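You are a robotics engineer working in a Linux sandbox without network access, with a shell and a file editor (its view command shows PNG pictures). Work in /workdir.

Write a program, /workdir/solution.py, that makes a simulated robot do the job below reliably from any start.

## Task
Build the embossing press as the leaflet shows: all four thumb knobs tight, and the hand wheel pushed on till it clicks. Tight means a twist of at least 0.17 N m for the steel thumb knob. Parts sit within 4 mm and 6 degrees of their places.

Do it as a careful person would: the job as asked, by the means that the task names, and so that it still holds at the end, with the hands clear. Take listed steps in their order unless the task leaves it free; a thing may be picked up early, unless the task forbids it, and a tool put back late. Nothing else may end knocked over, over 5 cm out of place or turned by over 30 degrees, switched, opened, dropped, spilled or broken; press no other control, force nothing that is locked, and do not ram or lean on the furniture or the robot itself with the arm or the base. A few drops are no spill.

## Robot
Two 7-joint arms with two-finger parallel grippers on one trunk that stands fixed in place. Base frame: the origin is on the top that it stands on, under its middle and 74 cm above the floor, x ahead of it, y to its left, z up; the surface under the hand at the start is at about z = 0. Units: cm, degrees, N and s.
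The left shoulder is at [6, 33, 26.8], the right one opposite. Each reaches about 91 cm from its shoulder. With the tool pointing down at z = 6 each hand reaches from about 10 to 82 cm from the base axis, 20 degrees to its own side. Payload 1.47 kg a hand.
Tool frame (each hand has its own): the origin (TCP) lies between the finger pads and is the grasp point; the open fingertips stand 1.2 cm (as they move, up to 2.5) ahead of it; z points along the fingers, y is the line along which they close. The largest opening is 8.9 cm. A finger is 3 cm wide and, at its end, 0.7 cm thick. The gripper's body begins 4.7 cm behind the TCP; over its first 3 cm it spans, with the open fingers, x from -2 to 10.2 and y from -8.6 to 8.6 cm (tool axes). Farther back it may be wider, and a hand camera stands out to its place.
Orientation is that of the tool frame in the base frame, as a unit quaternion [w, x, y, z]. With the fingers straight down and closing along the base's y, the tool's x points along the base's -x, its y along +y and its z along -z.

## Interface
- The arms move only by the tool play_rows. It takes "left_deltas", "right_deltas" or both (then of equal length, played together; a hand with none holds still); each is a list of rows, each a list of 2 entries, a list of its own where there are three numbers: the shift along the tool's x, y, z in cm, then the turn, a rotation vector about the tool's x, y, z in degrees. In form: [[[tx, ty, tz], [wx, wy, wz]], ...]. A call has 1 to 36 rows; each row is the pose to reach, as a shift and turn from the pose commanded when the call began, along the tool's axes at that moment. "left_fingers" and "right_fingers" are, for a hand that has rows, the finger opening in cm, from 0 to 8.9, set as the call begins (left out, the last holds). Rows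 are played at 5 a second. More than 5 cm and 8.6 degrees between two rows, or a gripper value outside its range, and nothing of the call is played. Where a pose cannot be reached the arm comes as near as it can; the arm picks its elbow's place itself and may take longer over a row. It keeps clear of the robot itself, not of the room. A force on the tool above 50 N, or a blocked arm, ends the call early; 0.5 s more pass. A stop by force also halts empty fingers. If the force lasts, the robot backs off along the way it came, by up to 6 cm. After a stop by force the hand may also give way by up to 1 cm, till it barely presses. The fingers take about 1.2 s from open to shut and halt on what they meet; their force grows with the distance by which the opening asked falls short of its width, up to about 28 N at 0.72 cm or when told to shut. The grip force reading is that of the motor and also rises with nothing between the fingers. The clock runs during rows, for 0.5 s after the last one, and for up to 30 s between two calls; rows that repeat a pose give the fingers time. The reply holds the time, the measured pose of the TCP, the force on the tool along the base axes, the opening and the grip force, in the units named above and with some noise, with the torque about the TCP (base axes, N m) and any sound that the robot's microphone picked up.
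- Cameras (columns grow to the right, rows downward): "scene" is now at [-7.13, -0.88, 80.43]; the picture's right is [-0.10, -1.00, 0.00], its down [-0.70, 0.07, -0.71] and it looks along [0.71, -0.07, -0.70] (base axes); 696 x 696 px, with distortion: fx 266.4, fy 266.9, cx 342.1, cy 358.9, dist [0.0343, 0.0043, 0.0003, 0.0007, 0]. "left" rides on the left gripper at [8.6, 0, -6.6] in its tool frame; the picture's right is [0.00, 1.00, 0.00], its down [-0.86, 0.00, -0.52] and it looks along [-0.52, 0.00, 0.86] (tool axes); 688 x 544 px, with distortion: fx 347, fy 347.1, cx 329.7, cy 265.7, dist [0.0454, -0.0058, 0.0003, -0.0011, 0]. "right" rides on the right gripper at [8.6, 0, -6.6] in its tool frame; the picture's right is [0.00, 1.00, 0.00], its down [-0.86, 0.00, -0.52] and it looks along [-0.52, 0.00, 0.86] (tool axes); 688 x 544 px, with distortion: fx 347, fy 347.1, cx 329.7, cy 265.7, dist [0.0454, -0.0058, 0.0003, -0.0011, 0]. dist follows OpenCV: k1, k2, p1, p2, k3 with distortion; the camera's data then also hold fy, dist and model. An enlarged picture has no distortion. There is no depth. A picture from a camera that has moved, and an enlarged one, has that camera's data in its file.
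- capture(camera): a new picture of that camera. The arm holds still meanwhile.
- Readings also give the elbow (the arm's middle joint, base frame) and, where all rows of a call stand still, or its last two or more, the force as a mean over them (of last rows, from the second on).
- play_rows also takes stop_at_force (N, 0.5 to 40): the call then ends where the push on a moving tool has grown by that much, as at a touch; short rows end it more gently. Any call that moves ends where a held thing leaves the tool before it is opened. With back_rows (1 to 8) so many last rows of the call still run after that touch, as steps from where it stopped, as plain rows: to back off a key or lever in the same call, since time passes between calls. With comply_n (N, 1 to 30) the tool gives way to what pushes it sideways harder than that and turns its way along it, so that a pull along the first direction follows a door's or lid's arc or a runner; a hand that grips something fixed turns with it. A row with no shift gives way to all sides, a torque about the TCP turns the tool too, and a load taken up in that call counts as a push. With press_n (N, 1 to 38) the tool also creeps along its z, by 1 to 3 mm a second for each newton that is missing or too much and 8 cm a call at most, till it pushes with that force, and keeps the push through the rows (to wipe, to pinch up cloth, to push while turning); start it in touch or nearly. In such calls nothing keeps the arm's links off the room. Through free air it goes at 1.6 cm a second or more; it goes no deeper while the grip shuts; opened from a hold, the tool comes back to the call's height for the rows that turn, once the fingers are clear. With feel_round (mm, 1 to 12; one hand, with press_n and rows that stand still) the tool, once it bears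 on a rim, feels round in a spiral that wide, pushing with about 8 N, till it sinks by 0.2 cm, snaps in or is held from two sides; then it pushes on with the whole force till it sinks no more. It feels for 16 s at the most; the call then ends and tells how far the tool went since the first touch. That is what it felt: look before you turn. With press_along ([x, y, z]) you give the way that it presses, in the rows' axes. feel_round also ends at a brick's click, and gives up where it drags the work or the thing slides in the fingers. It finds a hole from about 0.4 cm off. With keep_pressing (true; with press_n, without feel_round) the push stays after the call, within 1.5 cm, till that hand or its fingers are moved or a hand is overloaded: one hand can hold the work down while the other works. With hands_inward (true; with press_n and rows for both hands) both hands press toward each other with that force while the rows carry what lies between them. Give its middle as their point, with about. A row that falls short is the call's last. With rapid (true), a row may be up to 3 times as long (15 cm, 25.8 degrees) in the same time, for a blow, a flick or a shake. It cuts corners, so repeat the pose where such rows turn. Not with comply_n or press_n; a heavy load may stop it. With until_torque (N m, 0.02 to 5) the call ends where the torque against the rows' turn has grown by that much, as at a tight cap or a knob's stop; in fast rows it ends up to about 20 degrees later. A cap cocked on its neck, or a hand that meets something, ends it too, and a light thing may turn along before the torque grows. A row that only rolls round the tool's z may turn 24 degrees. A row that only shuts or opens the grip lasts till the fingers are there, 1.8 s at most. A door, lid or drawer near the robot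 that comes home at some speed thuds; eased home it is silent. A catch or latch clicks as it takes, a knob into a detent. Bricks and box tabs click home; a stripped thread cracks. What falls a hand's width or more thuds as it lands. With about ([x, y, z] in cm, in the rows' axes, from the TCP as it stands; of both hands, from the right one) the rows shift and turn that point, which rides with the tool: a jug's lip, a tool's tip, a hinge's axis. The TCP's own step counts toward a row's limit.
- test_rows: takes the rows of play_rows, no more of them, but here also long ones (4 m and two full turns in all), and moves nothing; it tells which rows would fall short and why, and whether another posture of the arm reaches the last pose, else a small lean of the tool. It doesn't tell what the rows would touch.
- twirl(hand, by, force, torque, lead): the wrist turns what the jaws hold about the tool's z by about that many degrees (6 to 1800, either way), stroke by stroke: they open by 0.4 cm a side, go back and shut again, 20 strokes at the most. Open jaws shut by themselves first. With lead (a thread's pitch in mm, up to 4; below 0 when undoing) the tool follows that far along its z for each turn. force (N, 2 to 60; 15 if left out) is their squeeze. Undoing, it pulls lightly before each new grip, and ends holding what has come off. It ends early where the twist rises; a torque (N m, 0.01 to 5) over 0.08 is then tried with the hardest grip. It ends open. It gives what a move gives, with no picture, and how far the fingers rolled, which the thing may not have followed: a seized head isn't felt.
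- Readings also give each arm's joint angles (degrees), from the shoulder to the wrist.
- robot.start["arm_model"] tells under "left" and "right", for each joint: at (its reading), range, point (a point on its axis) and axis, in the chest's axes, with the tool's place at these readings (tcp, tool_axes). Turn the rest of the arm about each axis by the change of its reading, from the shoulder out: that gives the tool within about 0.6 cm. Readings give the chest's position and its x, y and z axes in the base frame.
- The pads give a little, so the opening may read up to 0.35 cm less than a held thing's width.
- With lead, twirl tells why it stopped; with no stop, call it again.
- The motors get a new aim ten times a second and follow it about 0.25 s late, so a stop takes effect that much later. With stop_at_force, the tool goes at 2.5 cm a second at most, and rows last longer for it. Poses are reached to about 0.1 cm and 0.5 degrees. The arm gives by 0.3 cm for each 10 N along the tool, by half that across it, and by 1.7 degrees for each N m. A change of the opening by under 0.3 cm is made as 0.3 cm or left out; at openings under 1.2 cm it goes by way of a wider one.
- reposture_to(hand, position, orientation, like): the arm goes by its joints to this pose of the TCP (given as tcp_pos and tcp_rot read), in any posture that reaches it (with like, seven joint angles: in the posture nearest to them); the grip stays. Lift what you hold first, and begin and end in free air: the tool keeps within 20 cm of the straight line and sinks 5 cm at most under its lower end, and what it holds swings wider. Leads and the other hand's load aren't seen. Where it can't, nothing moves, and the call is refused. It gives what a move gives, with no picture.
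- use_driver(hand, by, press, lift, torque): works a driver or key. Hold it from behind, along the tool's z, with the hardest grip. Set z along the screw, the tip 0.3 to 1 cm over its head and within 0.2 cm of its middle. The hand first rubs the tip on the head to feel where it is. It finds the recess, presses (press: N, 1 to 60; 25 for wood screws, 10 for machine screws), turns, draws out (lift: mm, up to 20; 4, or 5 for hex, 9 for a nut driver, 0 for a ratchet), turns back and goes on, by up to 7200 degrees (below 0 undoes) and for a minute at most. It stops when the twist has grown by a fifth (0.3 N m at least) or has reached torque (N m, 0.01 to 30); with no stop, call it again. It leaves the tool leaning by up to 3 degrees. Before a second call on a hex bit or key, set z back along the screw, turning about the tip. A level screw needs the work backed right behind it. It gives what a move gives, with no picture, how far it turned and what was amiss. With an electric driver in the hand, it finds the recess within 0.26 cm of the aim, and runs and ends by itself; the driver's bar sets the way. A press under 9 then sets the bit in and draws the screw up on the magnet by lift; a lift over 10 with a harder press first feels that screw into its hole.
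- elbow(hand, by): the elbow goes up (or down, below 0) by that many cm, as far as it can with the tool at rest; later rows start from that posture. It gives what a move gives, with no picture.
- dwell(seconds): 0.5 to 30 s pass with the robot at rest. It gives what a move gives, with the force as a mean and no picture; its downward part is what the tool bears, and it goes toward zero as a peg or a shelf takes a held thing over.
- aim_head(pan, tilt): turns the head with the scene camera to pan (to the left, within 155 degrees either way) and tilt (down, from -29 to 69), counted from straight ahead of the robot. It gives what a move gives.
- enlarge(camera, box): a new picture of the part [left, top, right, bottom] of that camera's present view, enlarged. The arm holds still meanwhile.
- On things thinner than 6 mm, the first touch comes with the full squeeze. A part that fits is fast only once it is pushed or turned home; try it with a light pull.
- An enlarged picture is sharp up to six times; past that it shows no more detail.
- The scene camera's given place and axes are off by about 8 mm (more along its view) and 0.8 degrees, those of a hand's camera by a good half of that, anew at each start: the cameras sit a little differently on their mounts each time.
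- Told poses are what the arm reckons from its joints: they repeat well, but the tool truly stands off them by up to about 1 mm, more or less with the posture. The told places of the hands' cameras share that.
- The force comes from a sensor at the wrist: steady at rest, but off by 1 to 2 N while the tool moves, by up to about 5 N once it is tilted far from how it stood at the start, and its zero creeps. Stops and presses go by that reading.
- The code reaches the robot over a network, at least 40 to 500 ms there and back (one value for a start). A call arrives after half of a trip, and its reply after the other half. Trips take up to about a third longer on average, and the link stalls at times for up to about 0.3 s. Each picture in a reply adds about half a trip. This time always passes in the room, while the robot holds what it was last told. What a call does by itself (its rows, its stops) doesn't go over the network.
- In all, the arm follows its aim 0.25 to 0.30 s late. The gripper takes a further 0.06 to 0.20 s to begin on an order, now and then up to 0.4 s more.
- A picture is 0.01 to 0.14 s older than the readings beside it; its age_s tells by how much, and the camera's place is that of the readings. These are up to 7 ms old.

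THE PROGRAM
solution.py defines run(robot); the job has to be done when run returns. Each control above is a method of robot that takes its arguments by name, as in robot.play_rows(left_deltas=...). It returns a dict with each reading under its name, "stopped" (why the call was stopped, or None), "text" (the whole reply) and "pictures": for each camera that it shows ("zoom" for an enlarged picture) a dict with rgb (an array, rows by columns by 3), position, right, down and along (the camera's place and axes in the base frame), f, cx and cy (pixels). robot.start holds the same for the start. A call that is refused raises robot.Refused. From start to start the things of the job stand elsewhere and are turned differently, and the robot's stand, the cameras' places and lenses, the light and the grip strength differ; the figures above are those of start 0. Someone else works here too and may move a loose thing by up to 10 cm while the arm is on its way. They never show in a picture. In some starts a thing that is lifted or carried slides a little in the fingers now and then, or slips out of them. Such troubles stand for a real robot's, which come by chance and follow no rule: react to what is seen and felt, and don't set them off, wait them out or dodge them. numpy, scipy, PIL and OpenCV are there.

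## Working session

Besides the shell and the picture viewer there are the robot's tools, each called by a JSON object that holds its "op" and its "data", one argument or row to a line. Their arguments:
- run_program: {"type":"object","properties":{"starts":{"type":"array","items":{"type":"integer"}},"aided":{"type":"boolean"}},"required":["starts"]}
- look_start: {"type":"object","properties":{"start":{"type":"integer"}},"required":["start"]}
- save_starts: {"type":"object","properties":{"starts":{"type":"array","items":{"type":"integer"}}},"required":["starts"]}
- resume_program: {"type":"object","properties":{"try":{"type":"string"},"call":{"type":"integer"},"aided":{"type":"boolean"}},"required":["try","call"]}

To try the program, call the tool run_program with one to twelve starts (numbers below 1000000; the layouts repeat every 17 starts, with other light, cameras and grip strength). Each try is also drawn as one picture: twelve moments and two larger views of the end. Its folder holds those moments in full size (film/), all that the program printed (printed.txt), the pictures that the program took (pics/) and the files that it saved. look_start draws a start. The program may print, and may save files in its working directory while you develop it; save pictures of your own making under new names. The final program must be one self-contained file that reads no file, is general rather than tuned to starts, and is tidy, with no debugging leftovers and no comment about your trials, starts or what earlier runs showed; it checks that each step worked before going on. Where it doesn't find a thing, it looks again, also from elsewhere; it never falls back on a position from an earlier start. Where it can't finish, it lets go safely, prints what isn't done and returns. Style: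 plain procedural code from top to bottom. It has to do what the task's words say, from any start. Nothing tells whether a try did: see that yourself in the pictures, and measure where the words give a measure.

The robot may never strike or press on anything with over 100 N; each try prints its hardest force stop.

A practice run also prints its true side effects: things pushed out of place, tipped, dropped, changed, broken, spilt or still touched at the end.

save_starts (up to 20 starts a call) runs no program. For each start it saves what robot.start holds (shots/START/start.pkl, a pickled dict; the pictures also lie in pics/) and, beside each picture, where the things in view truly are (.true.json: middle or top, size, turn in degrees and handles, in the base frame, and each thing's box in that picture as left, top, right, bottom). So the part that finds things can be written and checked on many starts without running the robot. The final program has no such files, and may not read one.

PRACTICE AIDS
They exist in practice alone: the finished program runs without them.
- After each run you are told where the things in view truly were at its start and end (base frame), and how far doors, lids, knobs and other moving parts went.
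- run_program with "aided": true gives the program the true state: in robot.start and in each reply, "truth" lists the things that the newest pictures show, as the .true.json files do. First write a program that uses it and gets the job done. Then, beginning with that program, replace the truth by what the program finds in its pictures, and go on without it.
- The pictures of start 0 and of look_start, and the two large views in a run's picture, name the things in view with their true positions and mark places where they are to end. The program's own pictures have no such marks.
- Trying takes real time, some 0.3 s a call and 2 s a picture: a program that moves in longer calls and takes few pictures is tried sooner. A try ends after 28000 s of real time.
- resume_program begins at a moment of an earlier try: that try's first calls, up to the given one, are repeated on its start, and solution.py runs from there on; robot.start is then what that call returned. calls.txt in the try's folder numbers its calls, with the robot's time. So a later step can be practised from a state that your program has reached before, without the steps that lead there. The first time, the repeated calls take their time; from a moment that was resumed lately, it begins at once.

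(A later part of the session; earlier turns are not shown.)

```bash
cd /workdir/dev; cat p5_steps.py; cat dbg.py; cat d3.py; cat lib.py; cat x_drop.py; cat lg.sh; cat ov.py
```

```text
# ---------------------------------------------------------------- picking and placing

# How a part is held, in its own frame: where the fingertips' middle is, the tool's yaw, the part's width there,
# how much wider the fingers are to go round it and to let it go, and how far over its seat they may let it go.
GRIPS = {
    'lower block': [((0, 0, 1.7), 0, 2.2, 2., 1., .75)],
    'steel roller': [((0, -1, -.9), 90, 2.8, 1.8, 1., 0)],
    'feed table': [((0, 0, 2.7), 90, 5.6, 2., .5, .6)],
    'tall block': [((0, 0, 1.9), 0, 2.2, 2., 1., 0)],
    'rubber roller': [((0, -2, -.9), 90, 2.8, 1.8, 1., 0)],
    'pressure block': [((0, 0, .3), 90, 7.2, 1.6, 1., 0)],
    'bridge': [((0, 0, 1.4), 90, 2., 2.4, 1.5, 0)],
    'thumb knob': [((0, 0, .55), yaw, 2.42, 1.6, .8, 0) for yaw in range(15, 180, 30)],
    'gear guard': [((0, -.5, 6), 90, 5.2, 2., .6, 0)],
    'hand wheel': [((0, 0, .9), yaw, 5.56, 2., 1.5, 0) for yaw in range(15, 180, 30)],
}

# How far over its seat a part first meets what guides it.
ENTRY = {'lower block': 9.5, 'steel roller': 2.1, 'feed table': 1.6, 'tall block': 6.9, 'rubber roller': 2.1,
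         'pressure block': 3.5, 'bridge': 2.3, 'thumb knob': 1.5, 'gear guard': 1.6, 'hand wheel': 1.1}


def clearance(T, width, solids, ways=(0, 1.5, 3, 5)):
    """The least room round the hand as it comes along its own axis to the pose."""
    points = skin(gripper(width), .5)
    near = [s for s in solids if norm((s[1] - T)[:2, 3]) < 13 + norm(s[2])]
    return min(distance(apply(T @ frame(-way * Z), points), near).min() for way in ways)


def choose_grip(hand, part, seat):
    """The grip with the most room for the fingers and the easiest turn of the wrist."""
    options, solids = [], obstacles(hand, part)
    for tips, yaw, width, wider, looser, drop in GRIPS[part['kind']]:
        for flip in (0, 180):
            T = pose_of(hand, part) @ frame(tips + fingertip(width) * Z, upright(yaw + flip))
            if abs(yaw_of(T) - 180) < 118:
                for extra in (wider, wider / 2):
                    room = clearance(T, width + extra, solids)
                    merit = min(room, .8) + .3 * extra / wider - abs(yaw_of(T) - 180) / 400
                    merit -= .02 * np.sign(seat[1] or 1) * T[1, 0] + (flip > 0 and part['kind'] == 'gear guard')
                    options.append((merit, dict(pose=T, width=width, open=width + extra, loose=width + looser,
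                                                drop=drop, room=room)))
    return max(options, key=lambda t: t[0])[1]


def carry_height(hand, part=None):
    """The TCP's height at which the hand, and the part in it, clear the posts."""
    below = 2.5
    if part is not None:
        below = max(below, norm(apply(part['held'], KIT[part['kind']]['skin']) * Z, axis=1).max())
    return W['base'][hand][2, 3] + POST_TOP + 2.5 + below


def see_in_hand(hand, part, view):
    """Measures how the part lies in the fingers; tells whether it is there."""
    T, cover = view['tool'], obstacles(hand, part)
    pose, share = fit([view], part['kind'], T @ part['held'], (.03, .03, .005, .05, .05, .3), .17, cover, T[:3, :3])
    slides = [(0, 0, 0)] + [(x, z, 0) for x, z in ((.6, 0), (-.6, 0), (0, .6), (0, 1.2))]
    for x, z, tilt in slides + [(0, 0, tilt) for tilt in (-12, 12, -25, 25)]:
        start = T @ frame((x, 0, z), turn(Y, tilt)) @ part['held']
        other, better = fit([view], part['kind'], start, (.5, .05, .5, 1, 10, 1), .35, cover, T[:3, :3])
        if better > share + .08:
            pose, share = other, better
        if share > .7:
            break
    if share > .45:
        part['held'] = inv(T) @ pose
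    return share > .45


def pick(kind, seat):
    """Takes up the loose part of this kind that lies nearest to the seat."""
    target = seat_pose('left', kind, seat)[:3, 3]
    for attempt in range(5):
        loose = [part for part in W['parts'] if part['kind'] == kind and part['seat'] is None]
        if attempt or not loose:
            survey()
            loose = [part for part in W['parts'] if part['kind'] == kind and part['seat'] is None]
        if not loose:
            continue
        part = min(loose, key=lambda p: norm(p['pose'][:3, 3] - target))
        hand = 'left' if part['pose'][1, 3] > W['middle'] else 'right'
        grip = choose_grip(hand, part, seat)
        reach(hand, raised(grip['pose'], 6.5), grip['open'])
        part['pose'], share = fit([look(hand)], kind, part['pose'], ON_MAT, .5, obstacles(hand, part))
        if share < .55:
            continue
        part['grip'] = grip = choose_grip(hand, part, seat)
        reach(hand, raised(grip['pose'], 4.5), grip['open'])
        if not feel(hand, grip['pose'], 5):
            T, share = fit([look(hand)], kind, part['pose'], ON_MAT, .35, obstacles(hand, part))
            if share > .5 and near(T, part['pose'], .3, 5):
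                set_fingers(hand, grip['width'] - .9)
                if holding(hand, part):
                    part['held'] = inv(grip['pose']) @ part['pose']
                    rise(hand, 3, step=1)
                    return hand, part
                set_fingers(hand, grip['open'])
        rise(hand, 8)
    raise Trouble(f'no {kind} could be taken up')


def holding(hand, part):
    return abs(opening(hand) - part['grip']['width'] + .15) < .45


def held_goal(hand, part, seat, height, like=None):
    """The tool's pose that holds the part at that height over its seat, turned as nearly as may be like given axes."""
    kind, like = part['kind'], W['aim'][hand][:3, :3] if like is None else like
    S = seat_pose(hand, kind, seat) @ frame(height * Z)
    if kind == 'gear guard' and height > ENTRY[kind] + .45:
        S = S @ frame(-.4 * Y)
    spin = Y if 'roller' in kind else Z
    repeat = 1 if 'roller' in kind or KIT[kind]['repeat'] == 30 else KIT[kind]['repeat']
    return max((S @ frame(axes=turn(spin, a)) @ inv(part['held']) for a in range(0, 360, repeat)),
               key=lambda T: np.trace(T[:3, :3].T @ like))


def line_up(hand, part, seat, heights):
    """Brings the held part nearer to its seat, measuring it and the base at each height; tells whether it is held."""
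    for height in heights:
        move(hand, held_goal(hand, part, seat, height))
        view = look(hand)
        if not holding(hand, part) or not see_in_hand(hand, part, view):
            return False
        cover = moved(view['tool'] @ part['held'], KIT[part['kind']]['solids'])
        cover += solids_of(hand, [p for p in W['parts'] if p is not part])
        W['base'][hand] = fit([view], 'base', W['base'][hand], (.03, .03, .003, .001, .001, .02), .17, cover)[0]
    return True


def height_over(hand, part, seat):
    return (inv(seat_pose(hand, part['kind'], seat)) @ tool(hand) @ part['held'])[2, 3]


def let_go(hand, part, seat):
    """Opens the fingers, draws back and checks that the part sits on its seat."""
    axes = (inv(W['base'][hand]) @ held_goal(hand, part, seat, 0) @ part['held'])[:3, :3]
    part.update(seat=seat, pose=frame(seat, axes))
    set_fingers(hand, part['grip']['loose'])
    move(hand, W['aim'][hand] @ frame(-7 * Z), step=1.5)
    T, share = fit([look(hand)], part['kind'], pose_of(hand, part), (.3, .3, .5, 3, 3, 30), .35, obstacles(hand, part))
    return share > .3 and gap(T, pose_of(hand, part))[0] < .35


def lower(hand, part, seat, depth, touch=6):
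    """Lowers the part onto what guides it and on to that height over its seat, feeling round where it catches."""
    entry = ENTRY[part['kind']]
    move(hand, held_goal(hand, part, seat, entry + .4))
    end = depth or -.3
    feel(hand, held_goal(hand, part, seat, end), touch, [(0, .8), (entry - end - .4, 99)])
    for _ in range(3):
        if height_over(hand, part, seat) < depth + .25:
            return True
        press(hand, 6, feel_round=2)
    return height_over(hand, part, seat) < depth + .25


def slide_on(hand, part, seat):
    """Sets the part over its posts or pins, or into its notches."""
    entry = ENTRY[part['kind']]
    travel(hand, held_goal(hand, part, seat, entry + 2.5), carry_height(hand, part))
    for heights in ((entry + 2.5, entry + .5), (entry + .5,), (entry + .5,)):
        if not line_up(hand, part, seat, heights):
            return False
        if lower(hand, part, seat, part['grip']['drop']):
            return let_go(hand, part, seat)
        rise(hand, entry + .5 - height_over(hand, part, seat), step=1)
    return False


def screw_on(hand, part, seat):
    """Starts the knob on its post in one long turn, tries it with a light pull, and twirls it tight."""
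    like = upright(min(330, 330 - HANDS[hand] * bearing(hand, seat_pose(hand, 'thumb knob', seat) @ frame(axes=HOME))))
    travel(hand, held_goal(hand, part, seat, 4, like), carry_height(hand, part))
    if not line_up(hand, part, seat, (4, 2)) or not lower(hand, part, seat, .9, 4):
        return False
    roll = [[[0, 0, 0], [0, 0, a]] for a in np.linspace(0, 168 + HANDS[hand] * reading(hand, 'joint angles')[6], 25)[1:]]
    act('play_rows', press_n=4, comply_n=2, about=part['held'][:3, 3].tolist(), **{hand + '_deltas': roll})
    W['aim'][hand] = tool(hand)
    if not feel(hand, raised(tool(hand), .5), 4, [(0, 9)]):
        return False
    for _ in range(5):
        reply = act('twirl', hand=hand, by=1440, force=15, torque=.25, lead=1.25)
        W['aim'][hand] = tool(hand)
        if 'torque asked' in reply['text']:
            return let_go(hand, part, seat)
    return False


def push_on(hand, part, seat):
    """Pushes the hand wheel onto the end of the rubber roller till it clicks."""
    goal = held_goal(hand, part, seat, 4.5, turn(X, -90) @ upright(90) @ turn(Z, -20))
    swing(hand, raised(goal, 10))
    if not line_up(hand, part, seat, (4.5, 1.8)):
        return False
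    feel(hand, held_goal(hand, part, seat, 0), 6, [(0, 9)])
    heard = press(hand, 16, comply_n=4)['text']
    if height_over(hand, part, seat) > .8:
        heard += press(hand, 16, feel_round=3)['text']
    if 'snap' not in heard:
        heard += press(hand, 38, comply_n=4)['text']
    return 'snap' in heard and let_go(hand, part, seat)


def put_back(hand, part):
    """Clears the hand after a step that failed; what it still holds goes back to where it lay."""
    if part['seat'] is None and holding(hand, part):
        move(hand, W['aim'][hand] @ frame(-ENTRY[part['kind']] * Z), step=1)
        goal = part['pose'] @ inv(part['held'])
        travel(hand, raised(goal, 2), carry_height(hand, part))
        feel(hand, raised(goal, -.3), 4, [(0, .8)])
        set_fingers(hand, part['grip']['open'])
    rise(hand, 6)
    W['parts'] = [p for p in W['parts'] if p is not part]
    survey()


def run(robot):
    W.update(robot=robot, reading=robot.start, mount={hand: np.zeros(7) for hand in HANDS}, mat={}, parts=[], aim={})
    W.update(arms=robot.start['arm_model'], chest=frame(robot.start['chest position'], np.transpose(robot.start['chest axes'])))
    W['shoulder'] = {hand: apply(W['chest'], W['arms'][hand]['point'][0]) for hand in HANDS}
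    W['aim'] = {hand: tool(hand) for hand in HANDS}
    find_base()
    for hand in HANDS:
        calibrate(hand)
    survey()
    build()


def build():
    for kind, seats in SEATS.items():
        for seat in seats:
            if any(p['kind'] == kind and p['seat'] == seat for p in W['parts']):
                continue
            for _ in range(3):
                hand, part = pick(kind, seat)
                if {'thumb knob': screw_on, 'hand wheel': push_on}.get(kind, slide_on)(hand, part, seat):
                    break
                put_back(hand, part)
            else:
                raise Trouble(f'the {kind} did not go on')
    for hand in HANDS:
        park(hand)


# ================================================================ development only
import pickle as _pk, time as _tm, base64 as _b64, traceback as _tb, zlib as _zl
np.set_printoptions(precision=2, suppress=True, linewidth=220)
_D = dict(n=0, log=[], fits=[], views={}, depth=0, states=[], truth=None, quiet=0)


def _log(*a):
    _D['log'].append('  ' * _D['depth'] + ' '.join(str(x) for x in a))


def _pose(T):
    return f'{T[:3, 3]} r{turn_of(T)}'


def _wrap(name, show=None, after=None):
    inner = globals()[name]

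    def outer(*a, **k):
        _log(f'> {name}', show(*a, **k) if show else '')
        _D['depth'] += 1
        try:
            out = inner(*a, **k)
        finally:
            _D['depth'] -= 1
        if after:
            _log(f'< {name}', after(out, *a, **k))
        return out
    globals()[name] = outer


_act = act


def act(name, **k):
    try:
        r = _act(name, **k)
    except Exception as e:
        _log('REFUSED', name, e)
        raise
    _D['n'] += 1
    if r.get('truth') is not None:
        _D['truth'] = r['truth']
    h = k.get('hand') or k.get('camera') or ('left' if 'left_deltas' in k else 'right')
    opts = {a: (len(b) if a.endswith('deltas') else np.round(b, 2).tolist() if isinstance(b, (float, list)) else b) for a, b in k.items() if a not in ('hand',)}
    opts = ' '.join(f'{a.split("_")[-1]}={b}' for a, b in opts.items())
    if 'left_tcp_pos' in r:
        T = tool(h)
        extra = [l for l in r['text'].split('\n') if not l.startswith(('left', 'right', 't:', 'chest', 'head'))]
        if name == 'play_rows' and h + '_deltas' in k and h in W['aim']:
            e = k[h + '_deltas'][-1]; E = W['aim'][h] @ nudge(np.r_[e[0], e[1]])
            extra.insert(0, f'e{T[:3,3] - E[:3,3]}')
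        _log(f"#{_D['n']} t{r['t']:.0f} {h[0]} {name.replace('play_rows', '')} {opts} -> {T[:3,3]} rel{turn_of(T[:3,:3] @ HOME.T).round(1)} F{reading(h,'wrist_force')} M{reading(h,'ft_torque')} w{opening(h)} g{r[h+'_grip_force']} j{reading(h,'joint angles').round().astype(int)} el{reading(h,'elbow').round()}", ' | '.join(extra).replace('the force on the tool changed by as much as was asked; the commanded pose now lies on the row\'s line, as far along as the tool got', 'FORCE')[:700])
    else:
        _log(f"#{_D['n']} {h[0]} {name}")
    return r


_make_view = make_view


def make_view(picture, hand, tool, width):
    v = _make_view(picture, hand, tool, width)
    v['id'] = _D['n']
    _D['views'][v['id']] = dict(picture={a: b for a, b in picture.items() if a != 'rgb'}, hand=hand, tool=tool, width=width, mount=W['mount'][hand].copy(), truth=_D['truth'])
    return v


_NAMES = {'lower block': 'lower b', 'tall block': 'tall b', 'bridge': 'press bridge', 'thumb knob': 'steel thumb'}
_fit, _search = fit, search


def _truth(kind, T):
    if not _D['truth'] or kind not in KIT:
        return ''
    s = KIT[kind]['skin']
    c = apply(T, (s.min(0) + s.max(0)) / 2)
    o = [t for t in _D['truth'] if t['name'].startswith(_NAMES.get(kind, kind))]
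    if not o:
        return ''
    t = min(o, key=lambda t: norm(t['centre'] - c))
    return f"err{c - t['centre']} true yaw {t['yaw']} tilt {t['tilt']}"


def fit(views, kind, T, *a, **k):
    out = _fit(views, kind, T, *a, **k)
    if not _D['quiet']:
        _D['fits'].append(([v['id'] for v in views], kind, out[0], out[1]))
        _log(f"fit {[v['id'] for v in views]} {kind} share {out[1]:.2f} {_pose(out[0])} moved {out[0][:3,3] - T[:3,3]} {turn_of(out[0] @ inv(T))}", _truth(kind, out[0]))
    return out


def search(view, kind, *a, **k):
    _D['quiet'] += 1
    out = _search(view, kind, *a, **k)
    _D['quiet'] -= 1
    u = []
    for m, T in out:
        if m > .12 and all(norm(T[:3, 3] - U[:3, 3]) > 1.5 for _, U in u):
            u.append((m, T))
    if u:
        _log('search', view['id'], kind, ' | '.join(f'{m:.2f} {T[:3,3].round(1)} {turn_of(T).round()}' for m, T in u))
    return out


def _state():
    _D['states'].append((_D['n'], _pk.dumps({a: b for a, b in W.items() if a not in ('robot', 'reading')})))
    return f"STATE {_D['n']}"


def _quiet(name):
    inner = globals()[name]

    def outer(*a, **k):
        _D['quiet'] += 1
        try:
            return inner(*a, **k)
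        finally:
            _D['quiet'] -= 1
    globals()[name] = outer


_quiet('calibrate')
_wrap('calibrate', lambda h: h, lambda o, h: f"{W['mount'][h]} base {_pose(W['base'][h])}")
_wrap('take_stock', None, lambda o, *a, **k: f"{o} " + '; '.join(f"{p['kind']} {p['pose'][:3,3].round(1)} {turn_of(p['pose']).round()}" for p in W['parts'] if p['seat'] is None))
_wrap('pick', lambda kind, *a, **k: f'{kind} {a} {_state()}', lambda o, *a, **k: f"{o[0]} room {o[1]['grip']['room']:.2f} held {_pose(o[1]['held'])}")
for _n in ('slide_on', 'let_go', 'screw_on', 'push_on', 'line_up'):
    if _n in globals():
        _wrap(_n, lambda h, p, *a, **k: p['kind'], lambda o, *a, **k: o)
_wrap('see_in_hand', None, lambda o, h, p, *a, **k: f"{o} held {_pose(p['held'])}")
_run = run
_RESUME = None


def run(robot):
    t = _tm.time()
    try:
        if _RESUME:
            W.update(_pk.loads(_zl.decompress(_b64.b64decode(_RESUME[1]))), robot=robot, reading=robot.start)
            _D['n'] = _RESUME[0]
            if 'left_tcp_pos' not in robot.start:
                act('dwell', seconds=.5)
            exec(_RESUME[2], globals())
        else:
            _run(robot)
    except BaseException:
        _log(_tb.format_exc())
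        print(_tb.format_exc()[-600:])
    finally:
        _state()
        open('log.txt', 'w').write('\n'.join(_D['log']) + '\n')
        _pk.dump({a: _D.get(a) for a in ('fits', 'views', 'states', 'drops')}, open('dbg.pkl', 'wb'))
        print('calls', _D['n'], 'real', round(_tm.time() - t), 'cpu', round(_tm.process_time()))
exec(open('/workdir/dev/lib.py').read())
N={'lower block':'lower b','tall block':'tall b','bridge':'press bridge','thumb knob':'steel thumb'}
def old(kind,T): return T@frame(axes=SIDEWAYS) if 'roller' in kind else T@frame(axes=turn(Z,15)) if KIT[kind]['repeat']==30 else T
def centre(kind,T): s=KIT[kind]['skin']; return apply(T,(s.min(0)+s.max(0))/2)
for k,b in {'lower block':1.3,'tall block':1.7,'pressure block':.6,'steel roller':0,'rubber roller':0,'feed table':3.3,'bridge':.4,'thumb knob':1.15,'gear guard':4,'hand wheel':2.1}.items(): KIT[k]['body']=b*Z
def cases(run):
    state(run,50 if run[-2:]!='46' else 45); first=[s for s in dbg(run)['states']][0]; W.update(pickle.loads(first[1]))
    cr=[('cradle',frame((*(p['pose'][:2,3]+(0,s*7.85)),1.5))) for p in W['parts'] if 'roller' in p['kind'] for s in (-1,1)]
    for d in dbg(run)['drops']:
        state(run,d['n']); vs=[load(run,i) for i in d['views']]; h=vs[0]['hand']
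        things=[('base',W['base'][h])]+cr+[(p['kind'],old(p['kind'],pose_of(h,p))) for p in W['parts']]
        W['board']=box(31,62,W['middle']-41.2,W['middle']+38.8,-3,1.5)
        tr=[t for i in d['views'] for t in truth(run,i,N.get(d['kind'],d['kind']))]
        yield d,vs,things,tr
if __name__=='lib' and len(sys.argv)>1 and sys.argv[0].endswith('d3.py'):
  ims=[]
  for run in sys.argv[1:]:
    run='016_start'+run; extra=[]
    for d,vs,things,tr in cases(run):
        kind=d['kind']; things=things+extra; t0=time.time()
        gs=guess_poses(vs,kind,d['place'],things,(run[-2:],d['n']) not in (('35',419),('38',211),('38',385))); t1=time.time()
        gs+=[W['base'][vs[0]['hand']]@frame(d['seat'],SIDEWAYS if kind=='hand wheel' else KIT[kind]['stand'])]
        T,s=locate(vs,kind,gs,solids_of(things)+[W['board']]); t2=time.time(); k=len(gs); second=evidence(vs,kind,T,solids_of(things))
        if s>.55: extra.append((kind,T))
        t=min(tr,key=lambda t:norm(t['centre']-centre(kind,T))) if tr else None
        print(run[-2:],d['n'],kind,f'n {k} share {s:.2f} ev {second:.0f} tilt {angle(T[:3,2],Z):.0f}',t and (centre(kind,T)-t['centre'],t['tilt']),f'{t1-t0:.0f}s {t2-t1:.0f}s',flush=True)
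        v=vs[2]; im=draw(v,[(kind,T)]); c=project(v,[centre(kind,T)])[0][0].astype(int); c=np.clip(c,(170,140),(688-170,544-140))
        im=im[c[1]-140:c[1]+140,c[0]-170:c[0]+170].copy(); cv2.putText(im,f"{run[-2:]} {d['n']} {kind} {s:.2f}",(5,20),0,.6,(255,255,255),2); ims.append(im)
  sheet(ims,6,'/workdir/v/a%s.png'%sys.argv[1])
"""offline helpers: all program parts, plus loading of logged views"""
import sys,glob,time,pickle
_a=sys.argv; sys.argv=['x']; __name__='lib'
exec(open('/workdir/dev/ov.py').read())
for _f in sorted(glob.glob('/workdir/dev/p[3-9]_*.py')): exec(open(_f).read())
sys.argv=_a
def truth(run,i,name): return [t for t in dbg(run)['views'][i]['truth'] if t['name'].startswith(name)]


def build():
    rng = np.random.default_rng(int(abs(W['robot'].start['left_tcp_pos'][0] * 1000)))
    stage = 0 if abs(W['middle'] - 3) < 4 else int(rng.choice([3, 5, 7])) if W['middle'] < 0 else int(rng.choice([8, 11]))
    steps = [(kind, seat) for kind, seats in SEATS.items() for seat in seats]
    _D['drops'] = []
    _log('stage', stage, 'start', list(W['robot'].start))
    real_survey = globals()['survey']
    for i, (kind, seat) in enumerate(steps):
        try:
            hand, part = pick(kind, seat)
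        except Trouble:
            continue
        if i < stage:
            if slide_on(hand, part, seat) or part['seat'] is not None:
                continue
            stage = 0
            W['parts'] = [p for p in W['parts'] if p is not part]
            place = tool(hand)[:3, 3]
        else:
            globals()['survey'] = lambda: None
            here, height = W['aim'][hand], carry_height(hand, part)
            goal = held_goal(hand, part, seat, ENTRY[kind] + 2.5) if kind != 'hand wheel' else frame((41, W['middle'] + 14, 18), here[:3, :3])
            start, end = (raised(T, max(0, height - T[2, 3])) for T in (here, goal))
            if rng.random() < .5:
                end = end @ frame((0, 0, -1), turn([*rng.normal(size=2), 0], 15))
            way = line(start, end)
            k = int(rng.integers(0, len(way)))
            move(hand, start, way[k])
            play(hand, (way[k + 1:] + way[-1:] * 3)[:3], part['grip']['width'] + .5)
            W['parts'] = [p for p in W['parts'] if p is not part]
            place = way[min(k + 2, len(way) - 1)][:3, 3]
        _state()
        n = _D['n']
        views = look_round(place)
        _D['drops'].append(dict(kind=kind, seat=seat, place=place, n=n, views=[v['id'] for v in views]))
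    real_survey()
#!/bin/bash
# lg.sh RUN : the log without the routine lines
grep -vE "capture$|> see_in|> line_up|< line_up True|< see_in_hand True|search " /workdir/runs/$1/log.txt | sed -E 's/ \|? ?hardest press[^|]*\| stops so far: [0-9]+//; s/ xxxx//; s/ g[0-9.]+ / /; s/\[ +/[/g; s/ +\]/]/g; s/ +/ /g; s/ true yaw.*//' | cut -c1-${2:-330}
"""ov.py RUN cols [crop] ids... : overlays of logged fits on the pictures of those calls"""
import sys,pickle,glob,os
from PIL import Image
_d='/workdir/dev/'
exec(open(_d+'p1_geometry.py').read()+open(_d+'p2_vision.py').read())
np.set_printoptions(precision=2,suppress=True,linewidth=200)
def draw(view,items,up=1):
    im=cv2.resize(np.clip((view['image']/16)**2,0,255).astype(np.uint8),None,fx=up,fy=up,interpolation=cv2.INTER_CUBIC)
    for k,T in items:
        p,t=outline(KIT[k],apply(inv(T),view['camera'][:3,3])); p=apply(T,p); p=p[in_sight(view,p)] if len(p) else p
        for u in (project(view,p)[0]+.5)*up-.5: cv2.circle(im,(int(round(u[0]*16)),int(round(u[1]*16))),12,(255,255,0) if k!='base' else (255,80,80),-1,cv2.LINE_AA,4)
    return im
_C={}
def dbg(run):
    if run not in _C: _C[run]=pickle.load(open(f'/workdir/runs/{run}/dbg.pkl','rb'))
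    return _C[run]
def load(run,i):
    D=dbg(run); v=D['views'][i]
    fs=sorted(glob.glob(f'/workdir/runs/{run}/pics/*_{v["hand"]}.png')+glob.glob(f'/workdir/runs/{run}/pics/*_zoom.png'))
    import json
    def same(f):
        j=json.load(open(f[:-4]+'.json')); return norm(np.array(j['position'])-v['picture']['position'])<.005 and abs(j['f']-v['picture']['f'])<.1 and abs(j.get('age_s',0)-v['picture'].get('age_s',0))<1e-4
    f=min([f for f in fs if same(f)],key=lambda f:abs(int(os.path.basename(f).split('_')[0])-i))
    W.setdefault('mount',{})[v['hand']]=v['mount']; W.setdefault('mat',{})
    o=make_view(dict(v['picture'],rgb=np.array(Image.open(f).convert('RGB'))),v['hand'],v['tool'],v['width']); o['id']=i
    return o
def state(run,n):
    W.update(pickle.loads([s for s in dbg(run)['states'] if s[0]<=n][-1][1]))
def sheet(ims,cols,out='/workdir/v/a.png'):
    ims=list(ims)+[0*ims[0]]*(-len(ims)%cols)
    cv2.imwrite(out,np.vstack([np.hstack(ims[i:i+cols]) for i in range(0,len(ims),cols)])[...,::-1])
if __name__=='__main__':
    run,cols=sys.argv[1],int(sys.argv[2]); a=sys.argv[3:]; ims=[]
    crop='crop' in a; raw='raw' in a
    for i in [int(x) for x in a if x.isdigit()]:
        v=load(run,i); best={}
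        for ids,k,T,s in dbg(run)['fits']:
            if i in ids and s>=best.get(k,(0,0))[1]: best[k]=(T,s)
        im=draw(v,[] if raw else [(k,T) for k,(T,s) in best.items()],2 if crop else 1)
        if crop: im=im[400:944,316:1004].copy()
        cv2.putText(im,f'{i} '+' '.join(f'{k} {s:.2f}' for k,(T,s) in best.items()),(5,20),0,.6,(255,255,255),2); ims.append(im)
    sheet(ims,cols)
```

```bash
cd /workdir; ls runs | tail -30; ls runs/015_start17; cat runs/015_start17/printed.txt; ls shots | head -30
```

```text
002_start1
003_start0
004_start0
005_start0
006_start0
007_start12
007_start3
007_start4
007_start9
008_start0
009_start0
010_start0
011_start0
012_start0
013_start0
014_start0
015_start17
015_start18
015_start22
015_start26
015_start29
015_start30
016_start34
016_start35
016_start36
016_start38
016_start43
016_start46
calls.txt
dbg.pkl
film
film.png
log.txt
pics
printed.txt
solution.py
calls 447 real 2677 cpu 30
0
1
10
11
12
13
14
15
16
2
3
4
5
6
7
8
9
```

View /workdir/start0/pics/000_scene.png

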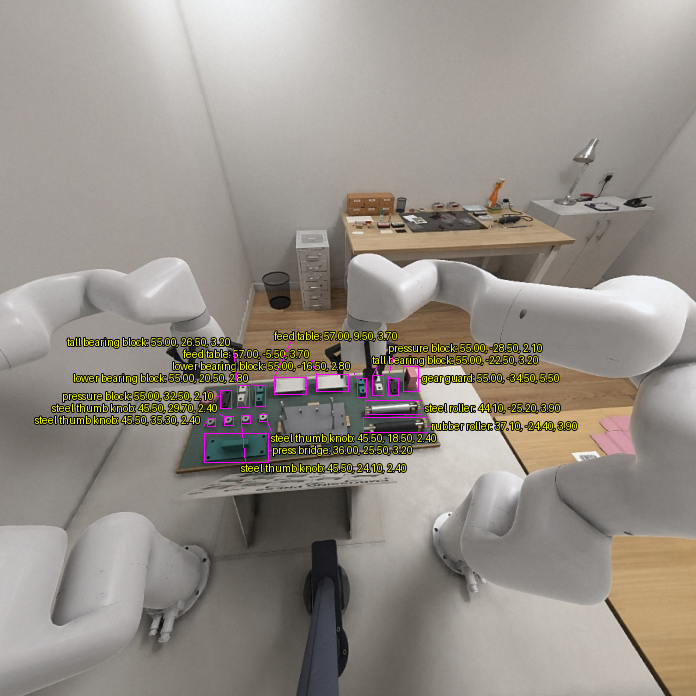

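View /workdir/runs/015_start17/film.png

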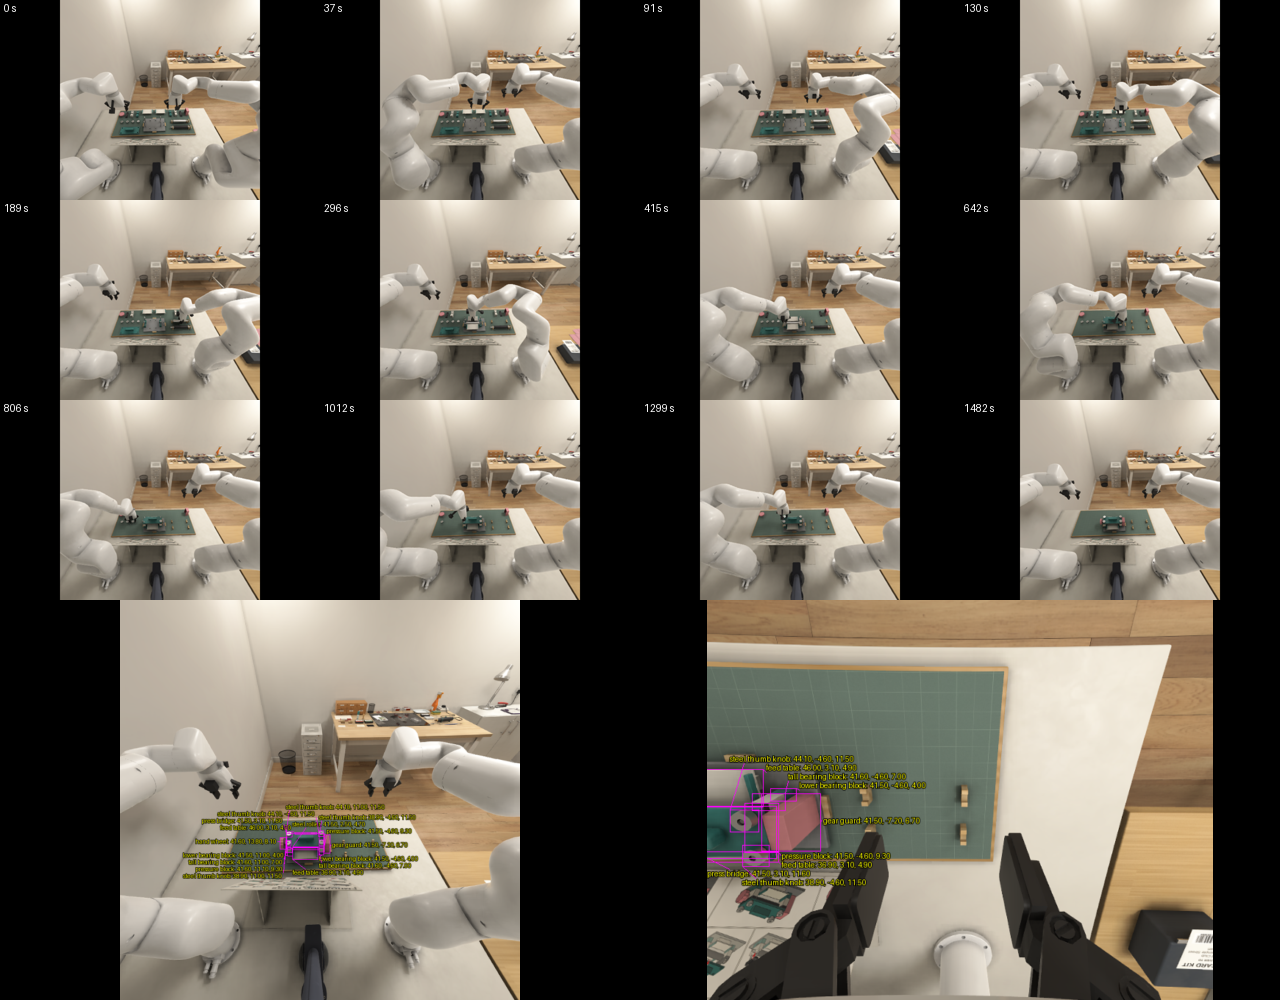

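```bash
cd /workdir; dev/lg.sh 015_start17 260 | sed -n '30,75p'
```

```text
#41 t81 r fingers=8.9 deltas=2 -> [50.95 -18.9 31.96] rel[-0.1 -10. 0.] F[-0.1 -0.3 -0.2] M[0.05 -0.01 0.01] w8.88 j[19 -9 0 114 -4 65 20] el[6. -33. 57.] e[-0.05 0.02 -0.04]
> take_stock 
< take_stock True bridge [35.9 25.5 1.6] [0. 0. -0.]; feed table [57.1 -5.5 1.5] [-0. 0. -0.]; hand wheel [54.9 38. 1.5] [-0. 0. 30.]; pressure block [55. -28.6 1.5] [0. 0. -0.]; feed table [57. 9.5 1.6] [-0. -0. -180.]; lower block [55. -16.6 1.5] [0. -0. 180
> pick lower block ((0, -7.8, 0),) STATE 42
 #43 t91 r reposture_to position=[55.05, -16.57, 22.0] like=[18.53, 9.39, 0.0, 106.81, 0.08, 63.77, 18.59] orientation=[-0.0, 1.0, -0.0, -0.0] -> [55.06 -16.57 22.] rel[0.1 0.1 0.] F[-0.2 0. 0.1] M[0. -0.05 0.] w8.88 j[18 9 0 107 0 64 18] el[16. -30. 55.] 
 #44 t93 r fingers=4.2 deltas=4 -> [55.04 -16.62 12.15] rel[0.1 0.1 0.] F[-0.5 0. 0.3] M[0.01 -0.08 0.] w4.16 j[18 16 0 115 0 49 18] el[19. -29. 53.] e[-0.01 -0.05 -0.05]
 fit [45] lower block share 0.98 [55. -16.58 1.54] r[0.14 -0.1 179.98] moved [-0.05 -0.02 0.04] [-0.01 0.08 0.09] err[-0. -0.08 0.04]
 #46 t95 r fingers=4.2 deltas=2 -> [54.96 -16.56 10.28] rel[0.1 0.1 0.] F[-0.3 0. 0.2] M[0.01 -0.05 0.] w4.16 j[18 18 0 116 0 46 18] el[19. -29. 53.] e[-0.04 0.03 0.04]
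 #47 t99 r force=5 deltas=11 -> [55.04 -16.57 5.72] rel[0.1 0.1 0.] F[-0.2 -0.1 0.1] M[0.02 -0.03 0.01] w4.16 j[18 23 0 117 0 40 18] el[21. -28. 52.] e[0.04 0.02 -0.02]
 fit [48] lower block share 0.99 [54.97 -16.59 1.59] r[0.43 -0.11 179.82] moved [-0.03 -0.01 0.05] [0.01 0.19 -0.16] err[-0.03 -0.09 0.09]
 #49 t102 r deltas=5 fingers=1.3 -> [55.04 -16.57 5.73] rel[0.1 0.1 0.] F[-0.3 -0.1 0.2] M[0.02 -0.06 0.01] w2.21 j[18 23 0 117 0 40 18] el[21. -28. 52.] e[0.03 0.01 -0.01]
 #50 t104 r deltas=4 -> [55.01 -16.56 8.74] rel[0.1 0.1 0.] F[-0.4 0. -0.4] M[0. -0.06 -0.01] w2.21 j[18 20 0 116 0 44 18] el[20. -28. 53.] e[0. 0.02 0.]
< pick right room 1.47 held [0. 0. 4.2] r[0. 180. 0.]
> slide_on lower block
 #51 t106 r deltas=7 -> [48.25 -10.63 18.88] rel[0.1 0.1 0.] F[-0.1 0. -0.3] M[0.01 -0.02 0.] w2.21 j[23 4 5 119 0 57 28] el[12. -30. 56.] e[-0.01 0.01 -0.01]
 #52 t108 r deltas=4 -> [41.53 -4.68 18.85] rel[0.1 0.1 0.] F[-0.2 -0.2 -0.4] M[0.03 -0.03 0.] w2.21 j[28 0 10 124 0 56 38] el[10. -30. 56.] e[0.01 0.01 -0.04]
 #53 t110 r deltas=2 -> [41.56 -4.69 18.84] rel[0.1 0.1 0.] F[-0.2 0. -0.4] M[0.01 -0.03 0.] w2.21 j[28 0 10 124 0 56 38] el[10. -30. 56.] e[0.04 0. -0.05]
 #54 t111 r deltas=2 -> [41.56 -4.69 18.85] rel[0.1 0.1 0.] F[-0.3 -0.1 -0.4] M[0.02 -0.04 0.] w2.21 j[28 0 10 124 0 56 38] el[10. -30. 56.] e[0.04 0. -0.04]
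 fit [55] lower block share 0.95 [41.5 -4.74 14.66] r[0.18 -0.18 179.84] moved [-0.05 -0.06 0.] [0. 0. -0.16] err[0. -0.04 0.06]
 fit [55] lower block share 0.95 [41.5 -4.75 14.7] r[0.84 -0.37 179.91] moved [-0.05 -0.07 0.04] [0.12 0.42 -0.09] err[0.01 -0.05 0.1]
 fit [55] base share 0.68 [41.56 3.12 2.7] r[-0. -0. -0.16] moved [0.03 0.02 0.] [0. 0. -0.01] 
 #56 t114 r deltas=2 -> [41.6 -4.58 16.86] rel[-0.1 -0.1 0.1] F[-0.3 0. -0.4] M[0.01 -0.05 0.] w2.21 j[28 1 10 126 0 53 39] el[11. -29. 56.] e[0.01 0.04 -0.03]
 fit [57] lower block share 0.98 [41.53 -4.67 12.67] r[-0.17 0.18 179.88] moved [-0.03 -0.02 0.] [0. 0.01 -0.07] err[-0.07 -0.07 0.07]
 fit [57] lower block share 0.98 [41.55 -4.67 12.72] r[0.42 0.01 179.93] moved [-0.01 -0.03 0.05] [0.1 0.38 -0.03] err[-0.05 -0.07 0.12]
 fit [57] base share 0.68 [41.54 3.13 2.7] r[-0. -0. -0.16] moved [-0.03 0.01 0.] [0. 0. -0.] 
 #58 t116 r deltas=2 -> [41.62 -4.62 16.76] rel[-0.1 -0.1 0.1] F[-0.3 0. -0.4] M[0. -0.04 0.01] w2.21 j[28 1 10 126 -1 53 39] el[11. -29. 56.] e[0.03 -0.03 -0.03]
 #59 t122 r force=6 deltas=27 -> [41.57 -4.58 7.69] rel[-0.1 -0.2 0.1] F[-0.2 0.1 -0.3] M[-0.01 -0.03 0.01] w2.21 j[29 11 10 131 -3 38 41] el[15. -27. 55.] e[-0.02 0.01 0.05]
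 > let_go lower block
 #60 t124 r deltas=3 fingers=3.2 -> [41.56 -4.59 7.68] rel[-0.1 -0.1 0.1] F[-0.2 0.2 0.2] M[-0.03 -0.04 0.] w3.15 j[29 11 10 131 -3 38 41] el[15. -27. 55.] e[-0.03 -0. 0.03]
 #61 t127 r deltas=6 -> [41.62 -4.57 14.66] rel[-0.1 -0.2 0.1] F[-0.5 0.2 0.1] M[-0.03 -0.07 -0.01] w3.15 j[28 3 11 127 -1 49 39] el[12. -29. 56.] e[0.04 0.01 0.01]
 fit [62] lower block share 0.85 [41.55 -4.58 2.78] r[0.87 -1.23 179.63] moved [0.04 0.09 0.09] [0.78 0.55 -0.2] err[-0.03 -0.1 0.08]
 < let_go True
< slide_on True
> pick lower block ((0, 7.8, 0),) STATE 62
 #63 t130 r deltas=4 -> [41.62 -4.6 22.01] rel[-0.1 -0.1 0.] F[-0.3 0.1 0.1] M[0. -0.05 0.] w3.15 j[28 -2 11 121 0 61 38] el[9. -30. 56.] e[0.03 -0.02 0.02]
 #64 t132 r reposture_to position=[51.0, -29.92, 32.0] like=[8.0, -13.54, -3.31, 118.75, -1.75, 64.8, 5.31] orientation=[-0.0, 1.0, -0.0, 0.09] -> [51. -29.8 31.95] rel[-0.1 -10. -0.1] F[0. 0.1 0.1] M[-0.01 0.01 0.] w3.15 j[8 -14 -4 119 -2 65 6] el[4. -34. 57.
 #65 t135 l reposture_to position=[54.98, 20.47, 22.0] like=[14.34, 7.18, 0.0, 109.63, -0.02, 63.2, 14.41] orientation=[-0.0, 1.0, 0.0, -0.0] -> [55. 20.57 22.07] rel[-0.1 0.2 0.2] F[-0.3 0.4 0.2] M[-0.05 -0.05 0.] w8.88 j[16 7 -1 109 0 64 14] el[15. 31. 55.] 
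 #66 t138 l fingers=4.2 deltas=4 -> [54.9 20.46 12.16] rel[-0. -0.1 0.2] F[-0.1 0. 0.1] M[0. -0.03 -0.01] w4.16 j[15 14 -1 118 0 48 14] el[18. 30. 54.] e[-0.08 -0.01 -0.04]
 fit [67] lower block share 0.96 [54.95 20.47 1.53] r[-0.08 0.07 -179.73] moved [-0.03 -0. 0.02] [0.02 0.04 0.21] err[-0.05 -0.03 0.03]
 #68 t140 l fingers=4.2 deltas=2 -> [54.97 20.46 10.21] rel[-0. -0.1 0.2] F[-0.1 -0.1 0.1] M[0. -0.02 0.] w4.16 j[15 16 -1 119 0 45 14] el[19. 30. 53.] e[0.02 -0.01 -0.02]
 #69 t143 l force=5 deltas=11 -> [54.92 20.46 5.7] rel[-0. -0.1 0.2] F[0.1 0.1 0.1] M[-0.02 0. 0.] w4.16 j[15 21 -1 120 0 39 14] el[21. 29. 52.] e[-0.03 -0.01 -0.03]
 fit [70] lower block share 0.98 [54.92 20.47 1.56] r[-0.26 0.12 -179.84] moved [-0.03 -0. 0.03] [0.03 0.12 -0.11] err[-0.08 -0.03 0.06]
 #71 t147 l deltas=5 fingers=1.3 -> [54.93 20.46 5.73] rel[-0. -0.1 0.2] F[-0.8 0.4 0.7] M[-0.03 -0.06 0.] w2.21 j[15 21 -1 120 0 39 14] el[21. 29. 52.] e[-0.02 -0.01 0.01]
 #72 t149 l deltas=5 -> [54.98 20.46 8.68] rel[-0. -0.1 0.2] F[-0.2 0.2 -0.3] M[-0.03 -0.04 0.] w2.21 j[15 18 -1 119 0 43 14] el[19. 29. 53.] e[0.03 -0.01 -0.04]
< pick left room 1.40 held [0. 0. 4.2] r[-0. -180. -0.]
> slide_on lower block
```

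```bash
cd /workdir; dev/lg.sh 015_start17 520 | awk '/> screw_on/{n++} n==1' | grep -v "fit \[" | head -24; echo ......; dev/lg.sh 015_start17 520 | awk '/> push_on/{n++} n==1' | grep -v "fit \[.*base" | head -30
```

```text
> screw_on thumb knob
 #306 t622 l deltas=12 -> [42.21 6.96 17.73] rel[0.1 0.1 58.] F[-0.2 0.4 -0.6] M[-0.04 -0.03 -0.01] w2.39 j[23 -1 13 127 0 54 93] el[10. 30. 56.] e[0.04 0.05 -0.01]
 #307 t625 l deltas=9 -> [38.93 -4.63 17.78] rel[-0.1 -0.1 100.9] F[-0.2 0. -0.6] M[-0.01 -0.03 0.] w2.39 j[31 9 18 115 -4 56 152] el[13. 27. 55.] e[0.04 0.02 0.04]
 #308 t627 l deltas=2 -> [38.93 -4.61 17.78] rel[-0.1 -0.1 100.9] F[-0.1 0.3 -0.7] M[-0.05 -0.02 -0.01] w2.39 j[31 9 18 115 -4 56 152] el[13. 27. 55.] e[0.04 0.04 0.04]
 #309 t628 l deltas=2 -> [38.94 -4.71 17.73] rel[-0.1 -0.1 101.4] F[-0.2 0.2 -0.9] M[-0.03 -0.03 0.] w2.39 j[32 9 18 115 -4 56 153] el[13. 27. 55.] e[0.05 -0.06 -0.01]
 #311 t630 l deltas=2 -> [38.94 -4.61 15.72] rel[-0.1 -0.1 101.4] F[-0.2 0.3 -0.7] M[-0.04 -0.04 0.] w2.35 j[32 11 18 117 -4 53 153] el[14. 26. 55.] e[-0.01 -0.02 -0.02]
 #313 t633 l deltas=2 -> [38.93 -4.62 15.59] rel[-0.1 -0.1 101.4] F[0.1 0.3 -0.7] M[-0.04 0.02 0.] w2.35 j[32 11 18 117 -4 53 153] el[14. 26. 55.] e[-0.01 -0.05 -0.05]
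 #314 t636 l force=4 deltas=8 -> [38.93 -4.61 14.53] rel[-0. -0.1 100.9] F[0.3 -1.6 -2.5] M[-0.05 -0.03 0.] w2.31 j[32 12 18 118 -5 51 153] el[14. 26. 54.] e[-0.01 -0.04 -0.11] | stopped in row 8 (left hand): FORCE
 #315 t642 l n=4 n=2 about=[-0.05, -0.04, 3.04] deltas=24 -> [38.89 -4.58 14.43] rel[-0.6 0.1 139.7] F[0.3 0.2 5.2] M[-0.18 0.14 0.02] w2.31 j[-4 19 56 118 -20 53 -158] el[18. 29. 54.] e[-0.05 -0. -0.19]
 #316 t644 l force=4 deltas=5 -> [38.89 -4.58 14.43] rel[-0.7 0.3 139.5] F[2.4 -1.4 -1.] M[-0.05 -0.02 -0.01] w2.31 j[-4 19 56 118 -20 53 -158] el[18. 29. 54.] e[0. 0. -0.5] | stopped in row 4 (left hand): FORCE
 #317 t703 l twirl by=1440 force=15 torque=0.25 lead=1.25 -> [38.94 -4.56 14.15] rel[0.1 0.7 118.8] F[-0.1 0.2 -0.1] M[-0.02 -0.02 0.] w3.53 j[-8 22 62 117 -24 54 -176] el[20. 30. 53.] fingers rolled: 920.0 | strokes: 6
 #318 t764 l twirl by=1440 force=15 torque=0.25 lead=1.25 -> [38.86 -4.63 13.77] rel[0.6 -0. 118.6] F[-0.3 0. -0.1] M[0. -0.05 0.] w3.53 j[-7 23 60 117 -24 55 -175] el[20. 30. 53.] fingers rolled: 900.0 | strokes: 6
 #319 t786 l twirl by=1440 force=15 torque=0.25 lead=1.25 -> [38.9 -4.59 13.77] rel[0. 0.1 -98.2] F[-0.4 0. -0.3] M[0.01 -0.07 -0.01] w3.53 j[14 14 36 118 -11 51 -42] el[16. 27. 54.] fingers rolled: 27.0 | strokes: 2 | stopped: the twist at the wrist rose to the torque asked for
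 > let_go thumb knob
 #320 t788 l deltas=3 fingers=3.22 -> [38.9 -4.59 13.76] rel[0. 0.1 -98.2] F[-0.3 -0.1 -0.2] M[0.01 -0.05 0.] w3.23 j[14 14 36 118 -11 51 -42] el[16. 27. 54.] e[0. 0. -0.01]
 #321 t790 l deltas=6 -> [38.96 -4.63 20.74] rel[0. 0.1 -98.2] F[-0.4 -0.2 -0.2] M[0.03 -0.06 0.] w3.23 j[13 9 38 112 -6 61 -45] el[14. 28. 55.] e[0.05 -0.03 -0.03]
 < let_go True
< screw_on True
> pick thumb knob ((2.6, -7.8, 8),) STATE 322
 #323 t793 l reposture_to position=[45.39, 24.1, 22.0] like=[12.7, -11.95, -0.0, 131.03, 0.03, 60.95, 4.96] orientation=[0.0, 1.0, -0.07, -0.0] -> [45.37 24.14 22.01] rel[-0. -0.1 -7.6] F[0. -0.2 -0.2] M[0.03 0. 0.] w3.23 j[12 -12 1 131 0 61 5] el[5. 33. 57.] 
 #324 t795 l fingers=4.02 deltas=5 -> [45.41 24.11 11.01] rel[-0. -0.1 -7.7] F[0. 0. -0.1] M[0. 0. 0.] w4.03 j[12 -2 1 140 0 41 5] el[10. 32. 56.] e[0.02 0.01 -0.04]
 #326 t799 l deltas=5 -> [45.39 24.15 22.04] rel[-0. -0.1 -7.7] F[-0.1 0. -0.7] M[0.01 -0.02 0.] w4.03 j[12 -12 1 131 0 61 5] el[5. 33. 57.] e[-0. 0.05 0.01]
 #327 t800 l reposture_to position=[45.44, 24.1, 22.0] like=[12.67, -11.79, -0.0, 130.85, 0.04, 61.04, 28.73] orientation=[-0.0, 0.99, 0.14, -0.0] -> [45.43 24.14 22.] rel[-0. -0.1 15.9] F[-0.2 0.1 -0.2] M[-0.01 -0.03 -0.01] w4.03 j[9 -12 3 131 1 61 28] el[5. 33. 57.] 
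 #328 t802 l fingers=4.02 deltas=5 -> [45.4 24.07 9.06] rel[0. 0. 16.] F[-0.3 -0.1 -0.1] M[0.02 -0.04 0.] w4.03 j[9 1 4 141 0 38 29] el[11. 32. 56.] e[-0.04 -0.03 -0.02]
......
> push_on hand wheel
 #434 t1455 l deltas=6 -> [54.63 37.86 22.05] rel[0.1 -0.1 -14.8] F[0.1 0. -0.3] M[0. 0. -0.01] w5.48 j[6 4 -12 114 1 62 -21] el[13. 33. 56.] e[-0. 0.01 0.04]
 #435 t1459 l reposture_to position=[41.42, 19.93, 18.07] like=[8.0, 19.33, -28.51, 138.77, 75.73, 105.65, -139.41] orientation=[0.58, 0.58, -0.41, 0.41] -> [41.4 19.91 18.11] rel[-77.6 -54.3 -54.4] F[0.2 -0.2 -1.1] M[-0.1 -0.01 -0.06] w5.48 j[6 19 -26 139 75 105 -139] el[20. 34. 53.] 
 #436 t1461 l deltas=4 -> [41.47 19.95 8.04] rel[-77.5 -54.6 -54.3] F[0.2 -0.3 -0.6] M[-0.03 -0.02 -0.06] w5.48 j[4 39 -22 132 78 106 -152] el[28. 34. 47.] e[0.05 0.02 -0.03]
 fit [437] hand wheel share 0.51 [41.44 16.88 8.05] r[-88.41 -19.86 -19.57] moved [-0.04 0. 0.] [0. -0.02 0.] 
 fit [437] hand wheel share 0.88 [41.44 17.09 8.23] r[-88.67 -20.78 -18.95] moved [-0.04 0.21 0.19] [-0.49 -0.19 0.89] 
 #438 t1463 l deltas=2 -> [41.39 16.99 7.96] rel[-77.7 -53.6 -55.2] F[0.1 -0.3 -1.1] M[-0.11 -0.01 -0.04] w5.48 j[6 38 -20 133 81 103 -151] el[28. 32. 47.] e[-0.04 -0.04 0.06]
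 fit [439] hand wheel share 0.89 [41.36 14.13 8.1] r[-88.47 -19.79 -19.78] moved [0.05 0. -0.03] [0. 0.04 -0.] 
 fit [439] hand wheel share 0.88 [41.4 14.22 8.17] r[-88.71 -19.92 -19.61] moved [0.09 0.09 0.04] [-0.26 0.08 0.13] 
 #440 t1466 l force=6 deltas=13 -> [41.47 16.71 7.93] rel[-77.6 -53.8 -55.2] F[0. 0.5 -0.7] M[-0.11 -0.01 -0.04] w5.48 j[6 37 -20 133 82 103 -151] el[28. 32. 47.] e[0.08 1.5 -0.] | stopped in row 6 (left hand): FORCE
 #441 t1468 l n=16 deltas=3 n=4 -> [41.43 15.62 7.82] rel[-77.4 -53.6 -55.1] F[0.1 2.1 -4.2] M[-0.01 0. 0.] w5.48 j[7 37 -19 134 83 102 -151] el[28. 32. 47.] e[0. -1.09 -0.12]
 #442 t1470 l n=38 deltas=3 n=4 -> [41.5 15.43 7.76] rel[-77.1 -53.9 -54.7] F[-6.6 30.3 0.6] M[-0.27 -0.05 -0.24] w5.48 j[7 37 -19 134 84 102 -151] el[28. 32. 47.] e[0.09 -0.19 -0.15] | heard: snap
 > let_go hand wheel
 #443 t1473 l deltas=4 fingers=7.06 -> [41.49 15.43 7.74] rel[-77.1 -53.9 -54.6] F[0.2 -0.3 -0.6] M[-0.09 -0.01 -0.07] w7.03 j[7 37 -18 134 84 102 -151] el[28. 32. 47.] e[0.06 -0.15 -0.14]
 #444 t1475 l deltas=6 -> [41.45 20.74 7.94] rel[-77.4 -53.7 -55.] F[0.2 -0.5 -0.8] M[-0.12 -0.02 -0.06] w7.03 j[2 39 -22 131 76 105 -151] el[28. 34. 47.] e[-0.06 -1.84 -0.01]
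 fit [445] hand wheel share 0.93 [41.52 12.57 7.92] r[-90.03 -20.54 -19.56] moved [0.15 0.22 -0.15] [-1.74 -0.47 0.19] 
 < let_go True
< push_on True
#446 t1478 l deltas=6 -> [41.5 20.78 22.03] rel[-77.7 -53.4 -54.9] F[0.3 -0.3 -0.4] M[-0.06 -0.01 -0.07] w7.03 j[3 12 -25 139 73 104 -133] el[17. 35. 54.] e[0.02 0.04 0.04]
#447 t1482 l reposture_to position=[51.0, 36.08, 32.0] like=[8.0, -13.82, -10.97, 118.78, -2.33, 64.82, -2.07] orientation=[-0.0, 1.0, -0.0, 0.09] -> [51.01 36.11 32.07] rel[0.1 -10. -0.1] F[-0.2 0.1 -0.4] M[-0.02 -0.05 -0.01] w7.03 j[9 -14 -12 119 -3 65 -2] el[4. 34. 57.] 
```

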